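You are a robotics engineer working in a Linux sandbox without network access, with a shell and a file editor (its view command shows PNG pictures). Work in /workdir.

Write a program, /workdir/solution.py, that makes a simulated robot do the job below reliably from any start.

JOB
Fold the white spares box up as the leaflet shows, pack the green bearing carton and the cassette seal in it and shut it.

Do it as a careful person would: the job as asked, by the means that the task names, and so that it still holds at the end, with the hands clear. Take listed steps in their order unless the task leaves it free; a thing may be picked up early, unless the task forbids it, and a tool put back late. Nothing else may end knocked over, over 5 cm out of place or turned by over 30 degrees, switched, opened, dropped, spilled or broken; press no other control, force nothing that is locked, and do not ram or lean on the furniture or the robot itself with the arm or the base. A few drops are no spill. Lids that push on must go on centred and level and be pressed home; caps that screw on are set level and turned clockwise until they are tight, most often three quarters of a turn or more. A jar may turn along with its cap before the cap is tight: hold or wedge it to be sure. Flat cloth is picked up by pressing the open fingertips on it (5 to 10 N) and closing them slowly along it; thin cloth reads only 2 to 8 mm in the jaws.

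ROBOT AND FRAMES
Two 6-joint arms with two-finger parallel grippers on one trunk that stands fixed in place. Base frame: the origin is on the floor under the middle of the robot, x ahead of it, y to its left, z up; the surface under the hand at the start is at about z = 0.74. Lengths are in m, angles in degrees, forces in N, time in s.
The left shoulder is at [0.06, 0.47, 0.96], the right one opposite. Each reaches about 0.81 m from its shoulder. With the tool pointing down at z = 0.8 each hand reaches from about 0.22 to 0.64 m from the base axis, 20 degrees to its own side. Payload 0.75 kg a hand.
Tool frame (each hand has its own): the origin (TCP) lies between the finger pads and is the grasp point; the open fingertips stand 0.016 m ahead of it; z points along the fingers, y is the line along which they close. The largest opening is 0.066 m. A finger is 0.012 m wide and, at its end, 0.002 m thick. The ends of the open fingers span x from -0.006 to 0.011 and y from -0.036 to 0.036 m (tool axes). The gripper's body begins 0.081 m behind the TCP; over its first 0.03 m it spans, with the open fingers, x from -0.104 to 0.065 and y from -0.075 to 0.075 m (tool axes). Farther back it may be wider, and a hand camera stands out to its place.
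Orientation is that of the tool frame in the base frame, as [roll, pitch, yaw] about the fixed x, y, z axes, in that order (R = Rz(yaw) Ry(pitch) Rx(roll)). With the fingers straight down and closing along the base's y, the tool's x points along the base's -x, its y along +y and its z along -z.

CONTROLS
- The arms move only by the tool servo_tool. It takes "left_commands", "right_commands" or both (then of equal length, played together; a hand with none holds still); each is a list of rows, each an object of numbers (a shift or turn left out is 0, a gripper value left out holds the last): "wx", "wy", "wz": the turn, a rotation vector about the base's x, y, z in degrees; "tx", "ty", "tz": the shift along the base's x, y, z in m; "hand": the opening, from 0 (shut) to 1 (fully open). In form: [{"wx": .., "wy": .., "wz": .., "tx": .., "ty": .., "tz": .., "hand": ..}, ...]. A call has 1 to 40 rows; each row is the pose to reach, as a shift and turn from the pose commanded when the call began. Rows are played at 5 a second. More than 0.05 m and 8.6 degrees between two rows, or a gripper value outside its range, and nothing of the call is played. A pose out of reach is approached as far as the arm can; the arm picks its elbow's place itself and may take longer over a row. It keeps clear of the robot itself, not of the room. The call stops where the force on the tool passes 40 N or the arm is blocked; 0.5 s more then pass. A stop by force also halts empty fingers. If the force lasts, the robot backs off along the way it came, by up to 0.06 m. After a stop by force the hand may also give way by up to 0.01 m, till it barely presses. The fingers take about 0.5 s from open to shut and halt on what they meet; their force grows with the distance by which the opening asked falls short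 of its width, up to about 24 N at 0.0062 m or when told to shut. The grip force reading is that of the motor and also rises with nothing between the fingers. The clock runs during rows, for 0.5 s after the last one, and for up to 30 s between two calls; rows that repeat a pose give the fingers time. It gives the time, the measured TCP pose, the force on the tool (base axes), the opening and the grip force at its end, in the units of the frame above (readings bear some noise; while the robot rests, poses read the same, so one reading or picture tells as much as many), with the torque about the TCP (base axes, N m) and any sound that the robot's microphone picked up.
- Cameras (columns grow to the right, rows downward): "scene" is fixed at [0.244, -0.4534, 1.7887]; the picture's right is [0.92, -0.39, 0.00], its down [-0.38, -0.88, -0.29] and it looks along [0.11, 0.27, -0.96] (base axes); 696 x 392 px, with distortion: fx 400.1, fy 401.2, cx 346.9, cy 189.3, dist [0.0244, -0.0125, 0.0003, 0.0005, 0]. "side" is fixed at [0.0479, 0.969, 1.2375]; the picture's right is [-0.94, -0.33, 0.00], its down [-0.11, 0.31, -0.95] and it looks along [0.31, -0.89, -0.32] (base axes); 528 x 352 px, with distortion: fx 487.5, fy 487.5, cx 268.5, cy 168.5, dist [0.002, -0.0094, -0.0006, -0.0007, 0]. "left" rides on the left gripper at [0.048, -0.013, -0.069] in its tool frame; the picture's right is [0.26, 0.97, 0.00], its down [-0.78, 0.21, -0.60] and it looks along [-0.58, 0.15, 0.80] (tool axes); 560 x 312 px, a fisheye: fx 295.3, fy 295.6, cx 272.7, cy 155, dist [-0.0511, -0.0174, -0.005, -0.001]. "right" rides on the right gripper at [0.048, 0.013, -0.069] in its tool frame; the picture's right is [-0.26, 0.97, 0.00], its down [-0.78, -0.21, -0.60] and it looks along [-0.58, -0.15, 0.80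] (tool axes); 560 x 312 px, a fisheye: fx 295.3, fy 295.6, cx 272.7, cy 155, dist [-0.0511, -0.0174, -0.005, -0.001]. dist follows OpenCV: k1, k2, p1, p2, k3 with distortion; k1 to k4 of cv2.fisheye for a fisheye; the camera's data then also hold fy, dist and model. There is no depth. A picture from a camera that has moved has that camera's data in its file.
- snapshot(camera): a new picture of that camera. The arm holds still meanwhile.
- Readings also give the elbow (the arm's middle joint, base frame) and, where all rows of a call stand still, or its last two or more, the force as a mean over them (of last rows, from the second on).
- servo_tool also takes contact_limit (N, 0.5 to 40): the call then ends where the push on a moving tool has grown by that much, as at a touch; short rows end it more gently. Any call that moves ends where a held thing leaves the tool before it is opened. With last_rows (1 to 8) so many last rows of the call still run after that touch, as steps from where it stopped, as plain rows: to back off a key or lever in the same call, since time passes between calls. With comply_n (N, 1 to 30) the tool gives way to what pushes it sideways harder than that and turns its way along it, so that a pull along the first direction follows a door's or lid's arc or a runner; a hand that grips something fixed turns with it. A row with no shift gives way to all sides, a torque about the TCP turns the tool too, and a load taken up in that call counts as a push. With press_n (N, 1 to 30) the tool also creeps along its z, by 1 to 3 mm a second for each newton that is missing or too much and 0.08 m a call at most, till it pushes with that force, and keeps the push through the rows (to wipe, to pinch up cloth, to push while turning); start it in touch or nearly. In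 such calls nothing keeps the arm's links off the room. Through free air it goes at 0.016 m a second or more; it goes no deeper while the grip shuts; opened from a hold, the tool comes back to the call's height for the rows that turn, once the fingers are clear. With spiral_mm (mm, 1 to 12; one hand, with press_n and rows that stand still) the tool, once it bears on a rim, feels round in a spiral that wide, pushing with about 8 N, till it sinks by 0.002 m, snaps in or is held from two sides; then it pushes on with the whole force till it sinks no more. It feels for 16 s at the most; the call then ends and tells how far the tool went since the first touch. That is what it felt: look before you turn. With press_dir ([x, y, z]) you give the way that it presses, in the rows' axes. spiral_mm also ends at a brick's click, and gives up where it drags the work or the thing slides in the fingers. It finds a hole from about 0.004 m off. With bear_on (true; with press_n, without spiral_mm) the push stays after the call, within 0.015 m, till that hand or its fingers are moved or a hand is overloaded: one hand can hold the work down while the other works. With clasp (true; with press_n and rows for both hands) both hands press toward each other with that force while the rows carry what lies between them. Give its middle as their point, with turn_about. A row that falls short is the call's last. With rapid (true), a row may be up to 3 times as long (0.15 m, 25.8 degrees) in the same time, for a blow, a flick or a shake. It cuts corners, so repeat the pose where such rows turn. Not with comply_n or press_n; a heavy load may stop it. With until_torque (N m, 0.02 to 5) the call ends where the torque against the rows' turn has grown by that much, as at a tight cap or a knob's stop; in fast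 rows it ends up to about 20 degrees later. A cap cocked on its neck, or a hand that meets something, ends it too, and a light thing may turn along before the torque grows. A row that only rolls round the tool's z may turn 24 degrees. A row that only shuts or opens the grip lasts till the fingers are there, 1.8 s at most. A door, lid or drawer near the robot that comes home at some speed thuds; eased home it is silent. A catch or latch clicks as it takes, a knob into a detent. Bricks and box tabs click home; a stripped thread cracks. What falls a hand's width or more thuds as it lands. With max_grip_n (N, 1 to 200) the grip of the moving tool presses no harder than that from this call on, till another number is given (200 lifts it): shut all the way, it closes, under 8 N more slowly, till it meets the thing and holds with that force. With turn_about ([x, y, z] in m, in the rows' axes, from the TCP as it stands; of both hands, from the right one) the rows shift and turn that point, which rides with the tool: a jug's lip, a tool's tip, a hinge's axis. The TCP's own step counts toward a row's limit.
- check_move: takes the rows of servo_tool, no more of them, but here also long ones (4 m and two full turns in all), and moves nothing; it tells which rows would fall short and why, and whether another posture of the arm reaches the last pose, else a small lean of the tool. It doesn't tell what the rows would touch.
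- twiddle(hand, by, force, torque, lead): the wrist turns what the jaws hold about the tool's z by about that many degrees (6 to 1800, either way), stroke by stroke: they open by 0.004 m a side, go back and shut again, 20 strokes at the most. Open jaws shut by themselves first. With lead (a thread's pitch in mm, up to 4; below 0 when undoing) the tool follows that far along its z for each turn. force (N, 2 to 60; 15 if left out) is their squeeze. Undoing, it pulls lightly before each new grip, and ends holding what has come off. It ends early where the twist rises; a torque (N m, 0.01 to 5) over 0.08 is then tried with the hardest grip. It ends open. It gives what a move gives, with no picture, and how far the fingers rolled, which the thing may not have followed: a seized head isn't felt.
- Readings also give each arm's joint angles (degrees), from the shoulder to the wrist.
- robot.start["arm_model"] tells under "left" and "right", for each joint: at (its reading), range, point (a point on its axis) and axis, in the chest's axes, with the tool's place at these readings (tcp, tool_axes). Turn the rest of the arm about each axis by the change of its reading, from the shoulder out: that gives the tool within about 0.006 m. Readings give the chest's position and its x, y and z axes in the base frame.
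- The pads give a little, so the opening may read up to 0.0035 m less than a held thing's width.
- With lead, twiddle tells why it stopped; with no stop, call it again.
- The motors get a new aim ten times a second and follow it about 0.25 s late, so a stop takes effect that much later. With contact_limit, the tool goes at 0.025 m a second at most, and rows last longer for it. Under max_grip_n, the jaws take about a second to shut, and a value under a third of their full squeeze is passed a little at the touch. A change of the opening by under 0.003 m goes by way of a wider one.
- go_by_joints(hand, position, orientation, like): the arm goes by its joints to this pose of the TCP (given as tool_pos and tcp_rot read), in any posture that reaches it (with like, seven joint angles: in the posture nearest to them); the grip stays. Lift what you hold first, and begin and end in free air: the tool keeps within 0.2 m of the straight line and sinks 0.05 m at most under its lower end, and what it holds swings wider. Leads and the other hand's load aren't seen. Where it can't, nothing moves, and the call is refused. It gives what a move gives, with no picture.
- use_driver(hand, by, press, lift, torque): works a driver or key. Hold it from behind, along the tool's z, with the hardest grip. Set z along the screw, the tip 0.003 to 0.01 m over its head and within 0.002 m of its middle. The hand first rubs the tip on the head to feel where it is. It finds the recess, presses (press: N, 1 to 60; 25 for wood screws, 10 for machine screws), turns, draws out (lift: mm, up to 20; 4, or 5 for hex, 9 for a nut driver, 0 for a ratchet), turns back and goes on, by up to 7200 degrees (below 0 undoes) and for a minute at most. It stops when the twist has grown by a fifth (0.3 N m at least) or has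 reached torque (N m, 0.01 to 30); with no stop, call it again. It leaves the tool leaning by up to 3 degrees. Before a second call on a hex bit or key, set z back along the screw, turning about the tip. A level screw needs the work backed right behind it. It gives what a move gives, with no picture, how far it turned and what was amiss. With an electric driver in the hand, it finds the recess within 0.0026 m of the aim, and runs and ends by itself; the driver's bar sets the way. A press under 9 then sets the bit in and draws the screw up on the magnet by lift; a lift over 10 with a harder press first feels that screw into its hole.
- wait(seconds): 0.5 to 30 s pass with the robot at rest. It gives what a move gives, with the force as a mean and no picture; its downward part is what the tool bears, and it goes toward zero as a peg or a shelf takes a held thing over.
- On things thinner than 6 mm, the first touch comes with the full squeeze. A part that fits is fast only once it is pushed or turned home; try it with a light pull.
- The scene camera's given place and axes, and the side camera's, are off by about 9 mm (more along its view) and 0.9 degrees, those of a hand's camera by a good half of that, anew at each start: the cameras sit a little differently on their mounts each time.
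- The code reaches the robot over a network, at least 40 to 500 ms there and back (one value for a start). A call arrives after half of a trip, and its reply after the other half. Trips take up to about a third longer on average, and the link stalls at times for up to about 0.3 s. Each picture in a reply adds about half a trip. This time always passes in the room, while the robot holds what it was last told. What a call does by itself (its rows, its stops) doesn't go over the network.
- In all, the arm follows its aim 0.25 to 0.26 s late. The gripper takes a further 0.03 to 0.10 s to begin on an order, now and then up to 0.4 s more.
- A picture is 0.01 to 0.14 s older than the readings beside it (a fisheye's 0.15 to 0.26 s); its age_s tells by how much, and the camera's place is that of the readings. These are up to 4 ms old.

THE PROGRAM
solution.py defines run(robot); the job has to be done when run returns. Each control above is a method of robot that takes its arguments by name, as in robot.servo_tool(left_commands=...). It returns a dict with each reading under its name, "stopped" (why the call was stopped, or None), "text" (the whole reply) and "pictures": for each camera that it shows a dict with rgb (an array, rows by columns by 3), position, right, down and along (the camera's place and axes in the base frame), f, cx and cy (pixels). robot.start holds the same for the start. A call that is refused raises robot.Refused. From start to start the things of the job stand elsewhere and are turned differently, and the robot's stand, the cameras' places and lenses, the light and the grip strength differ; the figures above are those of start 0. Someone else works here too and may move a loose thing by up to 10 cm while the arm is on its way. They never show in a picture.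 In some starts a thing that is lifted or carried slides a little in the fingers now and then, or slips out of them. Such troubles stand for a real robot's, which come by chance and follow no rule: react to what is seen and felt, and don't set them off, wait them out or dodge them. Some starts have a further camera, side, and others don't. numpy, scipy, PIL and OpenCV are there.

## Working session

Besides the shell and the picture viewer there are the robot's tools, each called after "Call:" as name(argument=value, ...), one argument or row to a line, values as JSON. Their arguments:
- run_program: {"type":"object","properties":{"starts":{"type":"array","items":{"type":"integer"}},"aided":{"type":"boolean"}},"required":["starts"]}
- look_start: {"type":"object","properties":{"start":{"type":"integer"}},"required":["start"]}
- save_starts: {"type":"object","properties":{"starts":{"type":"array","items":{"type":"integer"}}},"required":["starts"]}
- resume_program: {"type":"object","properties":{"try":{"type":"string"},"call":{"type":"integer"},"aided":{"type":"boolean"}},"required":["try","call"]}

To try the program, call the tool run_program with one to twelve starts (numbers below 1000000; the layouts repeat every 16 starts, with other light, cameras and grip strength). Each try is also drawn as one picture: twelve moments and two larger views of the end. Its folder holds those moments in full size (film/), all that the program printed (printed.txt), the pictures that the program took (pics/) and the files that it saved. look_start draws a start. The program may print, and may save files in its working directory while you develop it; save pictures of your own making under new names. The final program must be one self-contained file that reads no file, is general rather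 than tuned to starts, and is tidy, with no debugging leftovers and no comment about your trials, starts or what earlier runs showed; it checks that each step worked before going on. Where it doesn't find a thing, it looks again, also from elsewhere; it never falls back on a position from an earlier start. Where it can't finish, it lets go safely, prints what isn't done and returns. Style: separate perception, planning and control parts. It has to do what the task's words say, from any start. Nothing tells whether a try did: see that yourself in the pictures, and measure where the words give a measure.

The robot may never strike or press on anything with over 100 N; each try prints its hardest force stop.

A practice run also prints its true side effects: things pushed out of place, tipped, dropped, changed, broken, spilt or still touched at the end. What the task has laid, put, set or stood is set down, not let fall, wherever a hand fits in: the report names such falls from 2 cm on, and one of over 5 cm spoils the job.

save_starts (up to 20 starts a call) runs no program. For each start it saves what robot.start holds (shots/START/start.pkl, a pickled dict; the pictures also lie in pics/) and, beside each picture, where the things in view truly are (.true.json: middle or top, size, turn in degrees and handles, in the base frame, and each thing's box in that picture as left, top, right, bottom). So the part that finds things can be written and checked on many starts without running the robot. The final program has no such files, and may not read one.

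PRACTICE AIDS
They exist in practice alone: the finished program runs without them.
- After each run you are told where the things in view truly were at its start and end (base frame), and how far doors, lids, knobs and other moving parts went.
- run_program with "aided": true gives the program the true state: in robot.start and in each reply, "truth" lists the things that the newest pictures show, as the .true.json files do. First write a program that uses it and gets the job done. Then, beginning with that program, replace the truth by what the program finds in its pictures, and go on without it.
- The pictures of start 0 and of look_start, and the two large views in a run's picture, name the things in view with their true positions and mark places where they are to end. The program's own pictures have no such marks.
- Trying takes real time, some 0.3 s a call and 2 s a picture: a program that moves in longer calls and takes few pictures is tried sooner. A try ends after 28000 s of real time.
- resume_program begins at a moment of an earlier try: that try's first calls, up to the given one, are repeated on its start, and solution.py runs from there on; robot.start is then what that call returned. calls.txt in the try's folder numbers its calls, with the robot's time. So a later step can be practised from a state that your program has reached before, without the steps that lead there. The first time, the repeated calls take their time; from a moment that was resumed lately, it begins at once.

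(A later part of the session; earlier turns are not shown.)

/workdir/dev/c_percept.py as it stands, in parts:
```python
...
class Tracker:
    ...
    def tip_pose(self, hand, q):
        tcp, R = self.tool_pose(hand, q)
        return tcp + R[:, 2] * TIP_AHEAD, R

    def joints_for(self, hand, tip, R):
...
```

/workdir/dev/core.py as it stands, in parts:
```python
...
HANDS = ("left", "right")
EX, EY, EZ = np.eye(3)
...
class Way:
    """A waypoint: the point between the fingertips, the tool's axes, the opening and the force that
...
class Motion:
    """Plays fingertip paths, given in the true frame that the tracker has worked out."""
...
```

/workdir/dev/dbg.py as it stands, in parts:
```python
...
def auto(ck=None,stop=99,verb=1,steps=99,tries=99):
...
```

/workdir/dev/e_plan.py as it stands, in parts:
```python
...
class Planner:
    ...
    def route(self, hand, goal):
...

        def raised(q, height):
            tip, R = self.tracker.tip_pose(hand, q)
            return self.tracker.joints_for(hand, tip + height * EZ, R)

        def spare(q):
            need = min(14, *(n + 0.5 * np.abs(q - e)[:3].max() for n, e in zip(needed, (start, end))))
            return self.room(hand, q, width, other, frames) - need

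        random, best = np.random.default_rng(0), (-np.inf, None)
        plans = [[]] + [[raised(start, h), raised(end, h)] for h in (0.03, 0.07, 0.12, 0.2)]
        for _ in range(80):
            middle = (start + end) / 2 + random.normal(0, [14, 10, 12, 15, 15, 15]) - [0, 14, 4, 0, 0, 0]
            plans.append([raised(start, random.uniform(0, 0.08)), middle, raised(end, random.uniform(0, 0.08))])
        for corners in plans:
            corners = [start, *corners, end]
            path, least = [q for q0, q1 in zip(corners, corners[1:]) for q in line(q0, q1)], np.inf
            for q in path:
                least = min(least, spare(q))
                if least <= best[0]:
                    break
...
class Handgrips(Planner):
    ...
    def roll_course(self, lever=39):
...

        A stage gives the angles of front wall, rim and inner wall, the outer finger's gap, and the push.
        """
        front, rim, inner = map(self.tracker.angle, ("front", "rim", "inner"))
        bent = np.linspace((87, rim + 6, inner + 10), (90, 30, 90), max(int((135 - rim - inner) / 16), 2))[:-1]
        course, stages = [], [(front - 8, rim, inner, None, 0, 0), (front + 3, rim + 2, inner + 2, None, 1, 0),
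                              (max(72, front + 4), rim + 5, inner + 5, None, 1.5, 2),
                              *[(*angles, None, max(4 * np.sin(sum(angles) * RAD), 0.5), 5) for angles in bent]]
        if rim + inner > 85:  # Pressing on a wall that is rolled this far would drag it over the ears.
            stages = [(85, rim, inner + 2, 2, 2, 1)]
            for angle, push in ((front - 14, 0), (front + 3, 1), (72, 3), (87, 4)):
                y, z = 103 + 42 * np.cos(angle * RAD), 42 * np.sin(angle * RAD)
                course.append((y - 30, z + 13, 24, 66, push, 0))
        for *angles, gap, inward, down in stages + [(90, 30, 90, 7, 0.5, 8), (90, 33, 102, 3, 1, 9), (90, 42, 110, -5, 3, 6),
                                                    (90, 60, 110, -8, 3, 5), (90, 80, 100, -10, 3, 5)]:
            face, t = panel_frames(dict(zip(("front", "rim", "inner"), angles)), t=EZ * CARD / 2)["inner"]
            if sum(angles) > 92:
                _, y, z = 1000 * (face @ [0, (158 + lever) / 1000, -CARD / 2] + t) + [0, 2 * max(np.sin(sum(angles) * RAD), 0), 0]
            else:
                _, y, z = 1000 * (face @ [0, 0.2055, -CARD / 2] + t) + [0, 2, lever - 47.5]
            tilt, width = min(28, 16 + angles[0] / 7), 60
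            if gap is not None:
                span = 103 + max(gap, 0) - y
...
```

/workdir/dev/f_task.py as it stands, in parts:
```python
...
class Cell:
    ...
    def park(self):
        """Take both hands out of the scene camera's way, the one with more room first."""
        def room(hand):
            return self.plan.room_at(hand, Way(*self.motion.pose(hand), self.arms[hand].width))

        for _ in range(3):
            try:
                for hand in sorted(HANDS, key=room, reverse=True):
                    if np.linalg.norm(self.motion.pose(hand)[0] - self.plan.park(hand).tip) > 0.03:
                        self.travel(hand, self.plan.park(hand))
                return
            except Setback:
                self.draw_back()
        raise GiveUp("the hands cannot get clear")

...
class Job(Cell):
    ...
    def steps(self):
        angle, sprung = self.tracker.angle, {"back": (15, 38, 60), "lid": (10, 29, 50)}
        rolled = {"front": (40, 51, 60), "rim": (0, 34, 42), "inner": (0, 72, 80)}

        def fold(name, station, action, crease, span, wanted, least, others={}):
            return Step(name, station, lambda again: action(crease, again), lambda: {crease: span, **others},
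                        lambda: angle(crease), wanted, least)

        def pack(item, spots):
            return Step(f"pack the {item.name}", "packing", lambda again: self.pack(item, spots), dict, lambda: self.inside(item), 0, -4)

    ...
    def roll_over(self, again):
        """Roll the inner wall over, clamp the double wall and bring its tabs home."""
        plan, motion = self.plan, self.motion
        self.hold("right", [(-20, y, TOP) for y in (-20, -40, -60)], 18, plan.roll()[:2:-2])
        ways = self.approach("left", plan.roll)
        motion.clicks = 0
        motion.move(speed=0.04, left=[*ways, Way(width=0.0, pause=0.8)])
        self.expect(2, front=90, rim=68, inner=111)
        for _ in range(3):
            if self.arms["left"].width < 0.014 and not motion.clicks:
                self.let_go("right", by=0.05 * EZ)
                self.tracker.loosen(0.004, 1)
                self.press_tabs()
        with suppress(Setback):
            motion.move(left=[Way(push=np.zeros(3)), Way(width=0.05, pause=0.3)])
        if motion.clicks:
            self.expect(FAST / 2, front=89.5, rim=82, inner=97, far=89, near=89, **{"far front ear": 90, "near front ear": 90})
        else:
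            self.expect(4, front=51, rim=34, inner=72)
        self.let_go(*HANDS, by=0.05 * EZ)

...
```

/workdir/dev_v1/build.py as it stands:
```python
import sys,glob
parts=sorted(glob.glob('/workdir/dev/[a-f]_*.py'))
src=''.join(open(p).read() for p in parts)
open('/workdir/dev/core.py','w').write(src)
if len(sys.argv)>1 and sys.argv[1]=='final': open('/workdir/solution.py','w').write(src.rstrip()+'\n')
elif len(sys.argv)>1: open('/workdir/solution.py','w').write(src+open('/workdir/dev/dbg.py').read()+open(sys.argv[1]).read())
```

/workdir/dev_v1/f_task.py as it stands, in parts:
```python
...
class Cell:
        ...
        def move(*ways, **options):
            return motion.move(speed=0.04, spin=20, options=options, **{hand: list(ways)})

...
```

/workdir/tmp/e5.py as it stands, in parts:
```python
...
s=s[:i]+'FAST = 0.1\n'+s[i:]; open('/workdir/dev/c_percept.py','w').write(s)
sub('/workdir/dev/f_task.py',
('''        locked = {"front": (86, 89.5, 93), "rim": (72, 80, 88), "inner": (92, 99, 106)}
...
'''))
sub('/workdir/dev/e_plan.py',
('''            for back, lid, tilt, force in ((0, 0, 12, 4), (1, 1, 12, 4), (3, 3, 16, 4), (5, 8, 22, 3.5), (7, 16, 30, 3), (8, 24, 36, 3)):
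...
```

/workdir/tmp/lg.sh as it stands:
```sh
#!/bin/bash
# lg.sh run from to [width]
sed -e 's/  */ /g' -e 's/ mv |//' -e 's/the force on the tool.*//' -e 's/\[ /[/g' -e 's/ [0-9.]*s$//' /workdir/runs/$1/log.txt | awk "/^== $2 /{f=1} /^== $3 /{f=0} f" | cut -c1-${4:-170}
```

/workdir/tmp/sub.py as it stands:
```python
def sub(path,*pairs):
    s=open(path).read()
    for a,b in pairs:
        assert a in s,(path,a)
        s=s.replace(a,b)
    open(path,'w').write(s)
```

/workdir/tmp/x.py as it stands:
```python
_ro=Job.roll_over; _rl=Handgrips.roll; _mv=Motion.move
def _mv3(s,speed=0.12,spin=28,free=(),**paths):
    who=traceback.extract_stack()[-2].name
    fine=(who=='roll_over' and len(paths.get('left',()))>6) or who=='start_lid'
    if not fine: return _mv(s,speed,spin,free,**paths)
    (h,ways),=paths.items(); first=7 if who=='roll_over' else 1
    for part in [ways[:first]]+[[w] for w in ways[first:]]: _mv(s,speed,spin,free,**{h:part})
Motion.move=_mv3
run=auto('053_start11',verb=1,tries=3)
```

```bash
cd /workdir; cat > tmp/e6.py <<'EOF'
from sub import sub
sub('/workdir/dev/e_plan.py',
('''        def raised(q, height):
            tip, R = self.tracker.tip_pose(hand, q)
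            return self.tracker.joints_for(hand, tip + height * EZ, R)
''','''        def raised(q, height, aside=0.0):
            tip, R = self.tracker.tip_pose(hand, q)
            return self.tracker.joints_for(hand, tip + [0, aside * np.sign(arm.kin.shoulder[1]), height], R)
'''),
('''        for _ in range(80):
            middle''','''        for height, aside in product((0.02, 0.06), (0.07, 0.14)):
            plans += [[raised(start, height, aside)], [raised(end, height, aside)]]
        for _ in range(80):
            middle'''),
('''            stages = [(85, rim, inner + 2, 2, 2, 1)]
''','''            stages = [(85, rim, inner + 2, 2, 2, 1)]
'''),
('''        if rim + inner > 85:  #''','''        if rim + inner < 45:  # Easing off lets the ears spring back from under the inner wall.
            stages[-1:] = [(82, 28, 45, None, 0, 0), (68, 26, 40, None, 0, 0), (80, 28, 55, None, 0, 3), (88, 29, 75, None, 0, 5)]
        elif rim + inner > 85:  #'''))
sub('/workdir/dev/f_task.py',
('''        for _ in range(3):
            try:
                for hand in sorted(HANDS, key=room, reverse=True):''','''        for number in range(4):
            try:
                for hand in sorted(HANDS, key=room, reverse=number % 2 == 0):'''))
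EOF
cd tmp; python e6.py; cd ..; python dev/build.py; OMP_NUM_THREADS=1 python dev/fake.py 11 2>&1 | tail -8 | cut -c1-200; python dev/build.py tmp/x.py
```

```text
layout 11 edge 0.268
        front_stop left room 2 tilt 24 to -90 br 0 tip [  0. 133.  30.] flap:2(b4) joints:13(b0) (0.0s)
   rows 5384 sim s 1076.8 cpu 29
```

Call:
resume_program(
  try="053_start11",
  call=370,
  aided=true,
)

```text
start 11: the program ran to its end; ended at 1192 s after 106 calls; force stops 1, the hardest at 40 N; side effects: none; picture: runs/057_start11/film.png
truly, at the start (base frame, m): white spares box middle [0.476, -0.253, 0.741], turned 171.0 degrees; green bearing carton middle [0.411, 0.088, 0.754], turned -12.0 degrees; white spares box inside top [0.475, -0.254, 0.743], turned 171.0 degrees; cassette seal middle [0.436, 0.18, 0.752], turned 165.0 degrees; white spares box back wall middle [0.455, -0.378, 0.741], turned to -0.0 degrees (shut 90.0, open 0.0); white spares box right side middle [0.356, -0.233, 0.741], turned to 0.0 degrees (shut 90.0, open 0.0); white spares box right back ear middle [0.335, -0.357, 0.741], turned to 0.0 degrees (shut 90.0, open 0.0); white spares box left side middle [0.596, -0.273, 0.741], turned to 0.0 degrees (shut 90.0, open 0.0); white spares box left back ear middle [0.575, -0.397, 0.741], turned to 0.0 degrees (shut 90.0, open 0.0); white spares box lid middle [0.435, -0.498, 0.741], turned to 0.0 degrees (shut 90.0, open 0.0); white spares box front wall middle [0.496, -0.128, 0.741], turned to -0.0 degrees (shut 90.0, open 0.0); blue order tray middle [0.423, 0.134, 0.746], turned -15.0 degrees; white spares box right lid wing middle [0.324, -0.483, 0.741], turned to 0.0 degrees (shut 90.0, open 0.0); white spares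 box right front ear middle [0.377, -0.107, 0.741], turned to -0.0 degrees (shut 90.0, open 0.0); white spares box wall top middle [0.501, -0.1, 0.741], turned to -0.0 degrees (shut 90.0, open 0.0); white spares box left lid wing middle [0.545, -0.519, 0.741], turned to 0.0 degrees (shut 90.0, open 0.0)
truly, at the end (base frame, m): white spares box middle [0.382, -0.134, 0.741], turned -176.0 degrees; green bearing carton middle [0.411, 0.088, 0.754], turned -12.0 degrees; white spares box inside top [0.382, -0.136, 0.743], turned -176.0 degrees; cassette seal middle [0.436, 0.18, 0.752], turned 165.0 degrees; teal t-shirt middle [0.423, 0.452, 0.794], its own corners (two of the hem, then the upper outer ends) [[0.483, 0.459, 0.746], [0.472, 0.485, 0.745], [0.504, 0.453, 0.758], [0.461, 0.548, 0.783]], the middle of its top edge [0.403, 0.502, 0.848], 10% lying open; white spares box lid flap middle [0.407, -0.499, 0.742], turned to 0.0 degrees (shut 90.0, open 0.0); white spares box right lid wing middle [0.288, -0.393, 0.742], turned to 1.0 degrees (shut 90.0, open 0.0); white spares box lid middle [0.399, -0.382, 0.741], turned to -0.0 degrees (shut 90.0, open 0.0); grey laundry tote middle [0.53, 0.44, 0.782], turned 180.0 degrees; white spares box right back ear middle [0.318, -0.24, 0.769], turned to 85.3 degrees (shut 90.0, open 0.0); white spares box left lid wing middle [0.511, -0.378, 0.742], turned to 1.0 degrees (shut 90.0, open 0.0); white spares box back wall middle [0.391, -0.261, 0.741], turned to 0.0 degrees (shut 90.0, open 0.0); white spares box left back ear middle [0.459, -0.23, 0.769], turned to 85.6 degrees (shut 90.0, open 0.0); red t-shirt middle [0.64, 0.431, 0.796], its own corners (two of the hem, then the upper outer ends) [[0.701, 0.368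, 0.745], [0.694, 0.415, 0.746], [0.643, 0.55, 0.745], [0.736, 0.431, 0.745]], the middle of its top edge [0.634, 0.498, 0.817], 12% lying open
truly, parts that move: white spares box back wall turns from 90 (shut) to 0 (open) degrees: -0 at the start, -0 to 0.3 on the way, 0 at the end; white spares box right side turns from 90 (shut) to 0 (open) degrees: 0 at the start, 0 to 89.1 on the way, 84.8 at the end; white spares box right back ear turns from 90 (shut) to 0 (open) degrees: 0 at the start, 0 to 85.6 on the way, 85.3 at the end; white spares box left side turns from 90 (shut) to 0 (open) degrees: 0 at the start, 0 to 89.1 on the way, 85 at the end; white spares box left back ear turns from 90 (shut) to 0 (open) degrees: 0 at the start, 0 to 85.9 on the way, 85.6 at the end; white spares box lid turns from 90 (shut) to 0 (open) degrees: 0 at the start, -0.4 to 0 on the way, -0 at the end; white spares box front wall turns from 90 (shut) to 0 (open) degrees: -0 at the start, -0 to 92.7 on the way, 51.9 at the end; white spares box right lid wing turns from 90 (shut) to 0 (open) degrees: 0 at the start, 0 to 1.1 on the way, 1 at the end
setback: stopped in row 13 (right hand): the force on the tool passed its limit at 40 N (the readings are from
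GIVEUP tries used
END call 476 t 1192.3 {'front': 60, 'rim': 14, 'inner': 81, 'back': 0, 'lid': 0, 'flap': 0, 'far': 89, 'ffe': 80, 'fbe': 85, 'fw': 1
```

```bash
cd /workdir; d=$(ls runs | tail -1); echo $d; tmp/lg.sh $d 9 99 150 | grep -v "by scene" | grep -v "^ pin\|^ side_grip" | tail -n +9 | head -175
```

```text
057_start11
 394 est s0.86/293 l0.16/55 box [379.1 -129.8 4.2] err [-3.9 1.2 0.2]
 398 l [-22 94 58] e[-6.8 -0.6 -4.6] F[-5 10 6] w60 ffe=103 front=93 inner=13 near=82 nfe=109 rim=45 [383 -131 741 4 0]
 399 l [-21 90 51] e[-6.4 0.3 -2.8] F[-7 11 9] w60 ffe=106 inner=15 rim=56 [383 -131 741 4 0]
 400 l [-20 87 45] e[-4.8 -0.7 1. ] F[-8 15 13] w60 inner=36 rim=48 [383 -132 741 4 0]
 401 l [-19 99 62] e[-4. -0.5 1.2] F[5 -10 -3] w60 ffe=89 front=87 inner=22 nfe=89 rim=38 [383 -132 741 4 0]
 402 l [-16 121 71] e[-1.4 -1.2 0.6] F[6 -8 -5] w60 ffe=86 front=74 inner=19 nfe=86 rim=33 [383 -132 741 4 0]
 403 l [-15 99 54] e[-0.2 0.3 -1.2] F[-3 6 8] w60 ffe=88 front=82 inner=28 rim=50 [383 -132 741 4 0]
 404 l [-15 88 37] e[-0.3 -0.8 0.8] F[-3 5 9] w61 far=84 ffe=98 front=91 inner=41 near=84 nfe=96 rim=57 [383 -132 741 4 0]
 405 l [-16 89 22] e[-0.8 2.2 -4.3] F[-1 1 7] w53 far=87 ffe=94 inner=60 near=87 nfe=94 rim=68 [383 -132 741 4 0]
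 406 l [-19 93 13] e[-3.5 5. -9.4] F[-3 6 6] w41 far=89 ffe=90 front=88 inner=65 near=89 nfe=90 rim=86 [383 -132 741 4 0]
 407 l [-20 90 13] e[-5.1 -0.4 -5.7] F[-4 8 3] w22 inner=74 [383 -132 741 4 0]
 408 l [-20 91 14] e[-5.4 -5. -1.7] F[-4 10 5] w19 inner=76 [383 -132 741 4 0]
 409 l [-21 91 15] e[-5.6 -8. 1.1] F[-4 12 7] w19 [383 -132 741 4 0]
 410 l [-21 91 15] e[-5.6 -8. 1.1] F[-4 11 7] w19 [383 -132 741 4 0]
 411 l [-19 93 15] e[-4.5 -5.5 1.5] F[-4 9 3] w50 inner=69 rim=80 [383 -132 741 4 0]
 415 est s0.97/343 box [377.6 -133.3 4.1] err [-4.4 0.7 0.1] front=52~1.2(0.85) rim=34~3.7(0.82) inner=70~4.6(0.82)
 417 est s0.96/373 r0.68/116 box [377.6 -133.1 4.1] err [-4.4 0.9 0.1] front=59~0.9(0.70) rim=13~3.7(0.69) inner=77~3.6(0.68)
 421 est s0.94/271 r0.88/57 box [377.7 -133.3 4.1] err [-4.3 0.7 0.1] front=59~0.8T52 rim=13~3.7T49 inner=77~3.5T44
 426 r [-17 -18 4] e[-1.2 -0.1 0.4] F[-3 2 28] w0 far=85 ffe=84 front=52 inner=44 near=85 nfe=83 rim=49 [382 -134 741 4 0]
 430 est s0.94/265 l0.55/53 box [378.1 -133.1 4. ] err [-3.9 0.9 0. ] front=59~0.8T52 rim=13~3.8T49 inner=77~3.5T44
 ! 432 stopped in row 13 (right hand): 
setback: stopped in row 13 (right hand): 
 433 l [-13 79 58] e[0. -0.9 0.4] F[-2 2 2] w60 ffe=85 front=66 near=83 nfe=85 rim=51 [384 -156 741 4 0]
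 435 r [-17 -16 9] e[-0.7 2.1 1.1] F[-2 -2 7] w15 ffe=82 front=52 nfe=82 rim=49 [384 -157 741 4 0]
 439 est s0.99/366 box [379.2 -157.4 4.1] err [-4.8 0.6 0.1] front=57~1.1(0.95) rim=13~3.7(0.94) inner=82~4.2(0.94)
 442 est s0.99/210 r0.60/120 box [379.9 -157.3 4. ] err [-4.1 0.7 0. ] front=57~1.0T52 rim=14~3.7T49 inner=83~3.9T44
 448 r [-98 -20 18] e[-0.7 -0.4 -1.6] F[-4 -5 3] w2 near=86 nfe=84 [383 -158 741 4 0]
 449 r [-97 6 19] e[0.4 -2.1 -1.4] F[-4 -7 4] w2 [382 -132 741 4 0]
 450 r [-98 -20 18] e[-0.9 0.4 -1.5] F[-3 -5 1] w30 [382 -131 741 4 0]
 453 est s0.97/379 box [378.3 -130.5 4.4] err [-3.7 0.5 0.4]
 456 est s0.94/272 r0.53/59 box [378.3 -130.6 4.4] err [-3.7 0.4 0.4] rim=14~4.1T49 inner=84~3.9T44
 458 r [-15 -18 5] e[0.5 -1. 0.4] F[-4 0 30] w0 [383 -131 741 4 0]
 462 est s0.96/269 l0.69/49 box [378.8 -130.2 4.3] err [-3.2 0.8 0.3] rim=14~4.1T49 inner=84~3.8T44
 464 l [-20 94 10] e[-5.2 6.2 -12.4] F[-2 6 6] w40 far=88 ffe=90 front=88 inner=78 near=88 nfe=90 rim=80 [383 -133 741 4 0]
 465 l [-22 89 12] e[-6.9 -1. -6.5] F[-4 11 5] w22 inner=82 rim=82 [383 -133 741 4 0]
 466 l [-22 90 13] e[-7.2 -5.1 -2.8] F[-3 9 5] w18 inner=84 [383 -133 741 4 0]
 467 l [-23 91 14] e[-7.8 -8.1 0. ] F[-3 11 7] w18 [383 -133 741 4 0]
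 468 l [-23 91 14] e[-7.8 -8. -0.1] F[-3 12 8] w18 [383 -133 741 4 0]
 469 l [-20 94 15] e[-5.3 -4.9 0.7] F[-4 8 3] w50 inner=75 rim=76 [383 -133 741 4 0]
 473 est s0.97/337 box [378.1 -133.7 4.1] err [-3.9 0.3 0.1] front=52~1.2(0.83) rim=34~3.8(0.80) inner=71~5.9(0.80)
 475 est s0.96/369 r0.91/117 box [377.9 -133.6 4.2] err [-4.1 0.4 0.2] front=60~1.1(0.90) rim=14~3.7(0.89) inner=81~3.6(0.89)
GIVEUP tries used
END call 476 t 1192.3 {'front': 60, 'rim': 14, 'inner': 81, 'back': 0, 'lid': 0, 'flap': 0, 'far': 89, 'ffe': 80, 'fbe': 85, 'fw': 1, 'near': 84, 'nfe
```

```bash
cd /workdir; cat > tmp/e7.py <<'EOF'
from sub import sub
sub('/workdir/dev/e_plan.py',
('''        if rim + inner < 45:  # Easing off lets the ears spring back from under the inner wall.
            stages[-1:] = [(82, 28, 45, None, 0, 0), (68, 26, 40, None, 0, 0), (80, 28, 55, None, 0, 3), (88, 29, 75, None, 0, 5)]
        elif rim + inner > 85:  #''','''        if rim + inner > 85:  #'''),
('''            stages = [(85, rim, inner + 2, 2, 2, 1)]
''','''            stages = [(85, rim, inner + 2, 4, 1, 1)]
'''),
('''                course.append((y - 30, z + 13, 24, 66, push, 0))
''','''                course.append((y - 30, z + 13, 24, 66, push, 0))
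            course += [(80, 55, 24, 64, 2, 0), (83, 52, 25, 56, 2, 0)]
'''))
sub('/workdir/dev/f_task.py',
('(-20, -40, -60)], 18,','(-20, -40, -60)], 16,'),
('"front": (40, 51, 60), "rim": (0, 34, 42), "inner": (0, 72, 80)','"front": (46, 51, 55), "rim": (0, 34, 52), "inner": (0, 72, 80)'),
('''        motion.move(speed=0.04, left=[*ways, Way(width=0.0, pause=0.8)])
''','''        for part in (ways[:-5], ways[-5:-4], [*ways[-4:], Way(width=0.0, pause=0.8)]):
            motion.move(speed=0.04, left=part)
'''))
EOF
cd tmp; python e7.py; cd ..; cat > tmp/x.py <<'EOF'
_mv=Motion.move
def _mv3(s,speed=0.12,spin=28,free=(),**paths):
    who=traceback.extract_stack()[-2].name
    if who!='start_lid': return _mv(s,speed,spin,free,**paths)
    (h,ways),=paths.items()
    for w in ways: _mv(s,speed,spin,free,**{h:[w]})
Motion.move=_mv3
run=auto('053_start11',verb=1,tries=3)
EOF
python dev/build.py tmp/x.py
```

```text
(no output)
```

Call:
resume_program(
  try="053_start11",
  call=370,
  aided=true,
)

```text
start 11: the program ran to its end; ended at 1471 s after 183 calls; force stops 1, the hardest at 40 N; side effects: none; picture: runs/058_start11/film.png
truly, at the start (base frame, m): white spares box middle [0.476, -0.253, 0.741], turned 171.0 degrees; green bearing carton middle [0.411, 0.088, 0.754], turned -12.0 degrees; white spares box inside top [0.475, -0.254, 0.743], turned 171.0 degrees; cassette seal middle [0.436, 0.18, 0.752], turned 165.0 degrees; white spares box back wall middle [0.455, -0.378, 0.741], turned to -0.0 degrees (shut 90.0, open 0.0); white spares box right side middle [0.356, -0.233, 0.741], turned to 0.0 degrees (shut 90.0, open 0.0); white spares box right back ear middle [0.335, -0.357, 0.741], turned to 0.0 degrees (shut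 90.0, open 0.0); white spares box left side middle [0.596, -0.273, 0.741], turned to 0.0 degrees (shut 90.0, open 0.0); white spares box left back ear middle [0.575, -0.397, 0.741], turned to 0.0 degrees (shut 90.0, open 0.0); white spares box lid middle [0.435, -0.498, 0.741], turned to 0.0 degrees (shut 90.0, open 0.0); white spares box front wall middle [0.496, -0.128, 0.741], turned to -0.0 degrees (shut 90.0, open 0.0); blue order tray middle [0.423, 0.134, 0.746], turned -15.0 degrees; white spares box right lid wing middle [0.324, -0.483, 0.741], turned to 0.0 degrees (shut 90.0, open 0.0); white spares box right front ear middle [0.377, -0.107, 0.741], turned to -0.0 degrees (shut 90.0, open 0.0); white spares box wall top middle [0.501, -0.1, 0.741], turned to -0.0 degrees (shut 90.0, open 0.0); white spares box left lid wing middle [0.545, -0.519, 0.741], turned to 0.0 degrees (shut 90.0, open 0.0)
truly, at the end (base frame, m): white spares box middle [0.365, -0.124, 0.741], turned 177.0 degrees; green bearing carton middle [0.411, 0.088, 0.754], turned -12.0 degrees; white spares box inside top [0.365, -0.126, 0.743], turned 177.0 degrees; cassette seal middle [0.436, 0.18, 0.752], turned 165.0 degrees; white spares box lid flap middle [0.349, -0.412, 0.925], turned to -4.4 degrees (shut 90.0, open 0.0); teal t-shirt middle [0.423, 0.452, 0.794], its own corners (two of the hem, then the upper outer ends) [[0.483, 0.459, 0.746], [0.472, 0.485, 0.745], [0.504, 0.453, 0.758], [0.461, 0.548, 0.783]], the middle of its top edge [0.403, 0.502, 0.848], 10% lying open; white spares box right lid wing middle [0.242, -0.329, 0.842], turned to 0.9 degrees (shut 90.0, open 0.0); white spares box lid middle [0.354, -0.333, 0.839], turned to 17.2 degrees (shut 90.0,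 open 0.0); white spares box left lid wing middle [0.446, -0.325, 0.855], turned to 89.5 degrees (shut 90.0, open 0.0); grey laundry tote middle [0.53, 0.44, 0.782], turned 180.0 degrees; white spares box back wall middle [0.358, -0.247, 0.754], turned to 30.9 degrees (shut 90.0, open 0.0); white spares box right back ear middle [0.291, -0.22, 0.767], turned to 85.8 degrees (shut 90.0, open 0.0); white spares box left back ear middle [0.428, -0.228, 0.767], turned to 86.1 degrees (shut 90.0, open 0.0); red t-shirt middle [0.64, 0.431, 0.796], its own corners (two of the hem, then the upper outer ends) [[0.701, 0.368, 0.745], [0.694, 0.415, 0.746], [0.643, 0.55, 0.745], [0.736, 0.431, 0.745]], the middle of its top edge [0.634, 0.498, 0.817], 12% lying open
truly, parts that move: white spares box back wall turns from 90 (shut) to 0 (open) degrees: -0 at the start, -1.1 to 81.5 on the way, 30.9 at the end; white spares box right side turns from 90 (shut) to 0 (open) degrees: 0 at the start, 0 to 89.2 on the way, 89 at the end; white spares box right back ear turns from 90 (shut) to 0 (open) degrees: 0 at the start, 0 to 88.9 on the way, 85.8 at the end; white spares box left side turns from 90 (shut) to 0 (open) degrees: 0 at the start, 0 to 89.2 on the way, 89 at the end; white spares box left back ear turns from 90 (shut) to 0 (open) degrees: 0 at the start, 0 to 86.1 on the way, 86.1 at the end; white spares box lid turns from 90 (shut) to 0 (open) degrees: 0 at the start, -0.2 to 44.7 on the way, 17.2 at the end; white spares box front wall turns from 90 (shut) to 0 (open) degrees: -0 at the start, -0 to 92.2 on the way, 89.4 at the end; white spares box right lid wing turns from 90 (shut) to 0 (open) degrees: 0 at the start, 0 to 1.1 on the way, 0.9 at the end
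setback: stopped in row 5 (left hand): the force on the tool passed its limit at 40 N (the readings are from a
setback: the right hand finds no posture with enough room
setback: the right hand finds no posture with enough room
setback: the right hand finds no posture with enough room
GIVEUP tries used
END call 553 t 1470.5 {'front': 87, 'rim': 82, 'inner': 97, 'back': 35, 'lid': 13, 'flap': 0, 'far': 89, 'ffe': 90, 'fbe': 86, 'fw':
```

```bash
cd /workdir; d=$(ls runs | tail -1); echo $d; tmp/lg.sh $d 9 99 140 | grep -v "by scene" | grep -v "^ pin\|^ side_grip" | sed 's/ box \[[^]]*\] err/ err/' | tail -n +9 | head -150
```

```text
058_start11
 391 est s0.84/293 l0.77/31 err [-3.5 1.1 0.2]
 393 l [-17 86 41] e[-2.3 -1.3 5.8] F[-8 13 17] w60 ffe=103 front=92 inner=48 near=82 nfe=106 rim=43 [383 -130 741 4 0]
 394 l [-17 83 41] e[-2.3 -4. 14.4] F[-9 16 25] w53 far=82 inner=52 [383 -130 741 4 0]
 ! 395 stopped in row 5 (left hand): 
setback: stopped in row 5 (left hand): 
 396 l [-16 89 25] e[-0. -1.1 1.3] F[2 -4 -2] w37 far=86 ffe=89 front=87 inner=94 near=86 nfe=89 rim=45 [384 -132 741 4 0]
 398 r [-20 -34 8] e[-2.3 4. 2.2] F[1 3 1] w16 ffe=83 front=51 inner=52 near=85 nfe=83 rim=25 [388 -133 741 4 0]
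 402 est s0.95/399 err [-4.3 1. -0.1] front=53~0.8(0.82) rim=1~4.2(0.80) inner=82~4.5(0.80)
 405 est s0.93/295 r0.61/61 err [-3.9 1. -0.2] rim=1~4.1T25 inner=82~4.3T52
 408 r [-17 -35 5] e[0.9 0.7 0.6] F[-2 0 25] w0 [388 -134 741 4 0]
 412 est s0.94/307 l0.80/35 err [-3.7 1.3 -0.2] rim=2~4.1T25 inner=81~4.1T52
 415 l [-18 91 28] e[-3.5 1.3 -5.3] F[-5 6 6] w60 far=84 ffe=89 front=86 inner=83 nfe=89 rim=37 [388 -134 741 4 0]
 416 l [-20 91 18] e[-4.7 3.8 -9. ] F[-4 7 6] w52 front=88 inner=93 rim=42 [388 -134 741 4 0]
 417 l [-20 95 13] e[-5.5 -3.1 -0.7] F[1 1 14] w8 far=88 front=91 inner=121 near=88 rim=58 [388 -135 741 4 0]
 421 est s0.98/165 r0.52/29 err [-0.6 0.6 -0.3] rim=68~2.1T60 inner=111~2.1T119 ffe=81~1.2T90 nfe=82~1.2T90
 424 r [76 97 57] e[1. -0. 1.] F[3 6 14] w0 inner=119 rim=60 [387 -140 743 3 1]
 425 r [76 96 57] e[0.9 -0.7 0.8] F[7 9 22] w0 [387 -140 742 3 0]
 426 r [76 96 57] e[1. -1.1 0.7] F[1 7 28] w0 [387 -140 742 3 0]
 427 r [76 96 57] e[1. -1.3 0.5] F[4 11 31] w0 [386 -140 742 3 0]
 428 l [-25 96 13] e[-6.6 -7.9 -1.1] F[1 2 5] w8 inner=117 rim=62 [386 -140 742 3 0]
 429 l [-25 96 12] e[-6.7 -7.9 -1.7] F[0 3 4] w9 inner=112 rim=68 [386 -140 742 3 0]
 430 l [-26 96 11] e[-6.9 -7.7 -2.5] F[1 4 1] w9 inner=103 rim=77 [386 -140 741 3 0]
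 ! 431 ['heard: click, click']
 431 l [-35 92 11] e[-16.4 -11.7 -3.2] F[3 -8 8] w9 inner=97 rim=83 [389 -143 741 4 0]
 432 l [-19 103 10] e[-0.6 -1. -4. ] F[0 2 0] w50 inner=92 rim=87 [389 -143 741 4 0]
 436 est s0.88/332 err [-4.8 0.3 0.7] front=89~0.9(0.93)
== 10 crease the lid: call 437 t=1109.50
 440 est s0.91/191 r0.72/124 err [-5.8 0.4 0.9] rim=82~0.0T87 inner=97~0.0T92
 443 r [-98 -21 19] e[-0.4 -0.9 -0.9] F[-2 -3 2] w2 [386 -143 743 5 1]
 444 r [-101 -7 19] e[0. -1.6 -1.1] F[-3 -7 2] w2 [381 -130 743 5 1]
 445 r [-97 -20 20] e[0.3 -0.1 -0.4] F[-4 -6 0] w30 [381 -129 741 5 0]
 448 est s0.90/333 err [-4.3 0.4 0. ]
 451 est s0.92/253 l0.88/69 err [-4.4 0.5 0.1] rim=82~0.0T87
 454 l [-32 37 3] e[-0.8 1.5 -0.5] F[3 -3 21] w0 [381 -130 741 5 0]
 458 est s0.92/216 r0.98/62 err [-5.6 0.8 0.2] rim=82~0.0T87
 460 r [-3 -366 7] e[-2.7 -2.2 1.8] F[-5 0 28] w65 [380 -129 741 5 0]
 461 r [0 -353 9] e[-0.3 1.4 1.5] F[3 -10 3] w66 [380 -128 741 5 0]
 462 r [1 -351 40] e[1.7 1.9 1.4] F[-1 -8 -5] w66 back=2 lid=5 [380 -127 741 5 0]
 463 r [2 -347 74] e[2.6 2. 1.5] F[-1 -7 -4] w66 back=5 lid=9 [381 -127 741 5 0]
 464 r [2 -336 119] e[2.4 1. 1.6] F[0 -5 -4] w66 back=9 flap=2 lid=13 [381 -127 741 5 0]
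 465 r [2 -319 157] e[2.1 -2.8 1.7] F[1 -5 -4] w66 lid=22 [381 -127 741 5 0]
 466 r [2 -284 192] e[1.8 -3.2 2.4] F[0 -4 -2] w66 back=2 lid=44 [381 -127 741 5 0]
 467 r [2 -282 194] e[1.9 -1.8 3.8] F[1 -5 -1] w66 [381 -127 741 5 0]
 468 r [2 -313 157] e[2. 2.9 1.6] F[2 -3 4] w66 back=0 lid=35 [380 -126 741 5 0]
 469 r [2 -333 118] e[2. 3.6 1.3] F[2 -4 3] w66 lid=25 [380 -126 741 5 0]
 470 r [2 -345 75] e[2.4 3.7 2.9] F[2 -7 5] w66 lid=15 [380 -126 741 5 0]
 471 r [2 -350 42] e[2.7 2.7 3.1] F[3 -8 3] w66 flap=0 lid=7 [380 -126 741 5 0]
 476 est s0.89/329 err [-4.7 1.1 0.4] back=0~1.4(0.99)T-0 lid=12~1.7(0.98)T12 flap=-0~1.0(0.96)T0
 478 est s0.89/329 r0.81/172 err [-4.9 1.1 0.5] back=0~0.9(0.91)T-0 lid=11~1.1(0.89)T12 flap=0~1.0(0.92)T0
== 11 raise the back wall: call 479 t=1207.20
 482 est s0.91/254 l0.88/82 err [-5.4 1.2 0.6] rim=82~0.0T87
 485 l [-32 36 4] e[-0. 1.3 0. ] F[3 -2 20] w0 lid=12 [380 -127 741 5 0]
 489 est s0.93/246 r0.86/95 err [-6. 1.1 0.9] rim=82~0.0T87
 492 r [-1 -209 234] e[-1.2 0.5 0.7] F[7 1 1] w36 back=44 lid=22 [378 -124 741 5 0]
 497 est s0.75/314 err [-5. 0.6 0.3] back=37~2.5(0.66)T32 lid=13~2.9(0.63)T18 flap=0~1.9(0.48)T-0
 499 est s0.75/312 r0.84/199 err [-5.1 0.8 0.4] back=33~1.2(0.71)T32 lid=17~1.4(0.67)T18 flap=0~1.9(0.48)T-0
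== 12 fold in the far wing: call 500 t=1274.90
 503 est s0.69/212 r0.88/94 err [-4.6 0.7 0.5] rim=82~0.0T87
 506 r [96 -22 18] e[-1.3 -1.8 -1.7] F[12 9 0] w2 back=32 lid=18 [376 -123 743 5 1]
 507 r [84 -45 18] e[-0.9 -1.8 -2.2] F[11 9 1] w2 [368 -132 743 -4 1]
 508 r [97 -21 20] e[-0. -1.4 -0.2] F[7 6 -3] w30 [368 -132 741 -4 0]
 511 est s0.77/273 err [-4.2 0.2 0.9]
 514 est s0.78/218 l0.95/43 err [-3.9 0.2 0.8]
 517 l [-32 35 3] e[-0.7 -0.4 -1.3] F[5 -10 16] w0 [368 -131 741 -4 0]
 521 est s0.84/228 r0.76/138 err [-4.4 0.2 0.9]
 525 r [93 -151 197] e[0.7 0.2 0.7] F[-8 -4 -1] w36 fw=90 flap=-4 [366 -126 741 -3 0]
 530 est s0.73/266 err [-4.4 -0. 0. ] back=37~1.7(0.57)T31 lid=11~2.0(0.49)T17 fw=94~1.1(0.84)T90
== 13 fold in the near wing: call 531 t=1371.60
 choose lead right failed -52
 option 3 [3. -52. 5. 14. 33. 10. 29. 32.] worst q [-18. -23. 157. 62. 53. -48.] tip [-118. -247. 146.] joints:-2(b0) block0:18(b15)
 option 4 [3. -53. 10. 29. 48. 43. 45. 47.] worst q [-18. -25. 158. 62. 53. 134.] tip [-118. -247. 146.] joints:-3(b0) block0:18(b14)
setback: the right hand finds no posture with enough room
 532 est s0.73/266 err [-4.5 -0.5 0.1] back=37~1.7(0.57)T31 lid=11~2.0(0.49)T17 nw=-0~4.9(0.60)T1
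 535 est s0.73/266 r0.65/216 err [-4.5 -0.4 0.1] back=33~1.0(0.54)T31 lid=15~1.2(0.52)T17 nw=-0~1.7(0.44)T1
 537 est s0.73/266 r0.83/92 err [-4.8 -0.6 0.1] back=36~1.3(0.58)T31 lid=12~1.6(0.49)T17 nw=1~5.0(0.60)T1
 choose lead right failed -51
 option 3 [4. -51. 5. 14. 33. 10. 29. 32.] worst q [-17. -24. 156. 62. 52. -45.] tip [-118. -246. 146.] joints:-1(b0) block0:19(b3)
 option 4 [3. -52. 11. 29. 48. 43. 44. 47.] worst q [-17. -26. 157. 61. 52. 136.] tip [-118. -246. 146.] joints:-2(b0) block0:19(b8)
setback: the right hand finds no posture with enough room
 539 est s0.74/266 err [-4.6 -0.9 0.1] back=37~1.7(0.56)T31 lid=10~2.0(0.48)T17 nw=-0~4.6(0.60)T1
 542 est s0.73/266 r0.67/214 err [-4.7 -0.7 0.1] back=33~1.3(0.56)T31 lid=15~1.6(0.54)T17 nw=-0~1.9(0.50)T1
 544 est s0.73/266 r0.82/92 err [-4.9 -0.7 0.1] back=37~1.3(0.58)T31 lid=11~1.6(0.48)T17 nw=-0~4.6(0.60)T1
 choose lead right failed -51
 option 3 [3. -51. 5. 14. 33. 8. 28. 31.] worst q [-18. -24. 156. 62. 53. -47.] tip [-118. -247. 146.] joints:-1(b0) block0:19(b3)
 option 4 [3. -53. 10. 29. 48. 43. 44. 47.] worst q [-17. -26. 158. 61. 53. 134.] tip [-118. -247. 146.] joints:-3(b0) block0:19(b8)
setback: the right hand finds no posture with enough room
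 546 est s0.74/266 err [-4.8 -1. 0.2] back=35~1.7(0.59)T31 lid=13~2.0(0.52)T17 nw=0~3.9(0.70)T1
 549 est s0.74/266 r0.66/211 err [-4.7 -0.6 0.2] back=33~1.3(0.57)T31 lid=16~1.6(0.55)T17 nw=-0~2.1(0.58)T1
 552 est s0.76/266 r0.82/94 err [-5. -0.7 0.2] back=35~1.3(0.61)T31 lid=13~1.6(0.53)T17 nw=1~3.8(0.70)T1
GIVEUP tries used
END call 553 t 1470.5 {'front': 87, 'rim': 82, 'inner': 97, 'back': 35, 'lid': 13, 'flap': 0, 'far': 89, 'ffe': 90, 'fbe': 86, 'fw': 94, 'ne
```

```bash
cd /workdir && wc -l dev/*.py && cat tmp/x.py && ls runs | tail -5
```

```text
   190 dev/a_geom.py
   114 dev/b_box.py
   119 dev/base.py
    48 dev/boxm.py
     6 dev/build.py
   530 dev/c_percept.py
  1981 dev/core.py
   171 dev/d_control.py
   166 dev/dbg.py
   520 dev/e_plan.py
   456 dev/f_task.py
    55 dev/fake.py
    21 dev/tools.py
  4377 total
_mv=Motion.move
def _mv3(s,speed=0.12,spin=28,free=(),**paths):
    who=traceback.extract_stack()[-2].name
    if who!='start_lid': return _mv(s,speed,spin,free,**paths)
    (h,ways),=paths.items()
    for w in ways: _mv(s,speed,spin,free,**{h:[w]})
Motion.move=_mv3
run=auto('053_start11',verb=1,tries=3)
054_start11
055_start11
056_start11
057_start11
058_start11
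```

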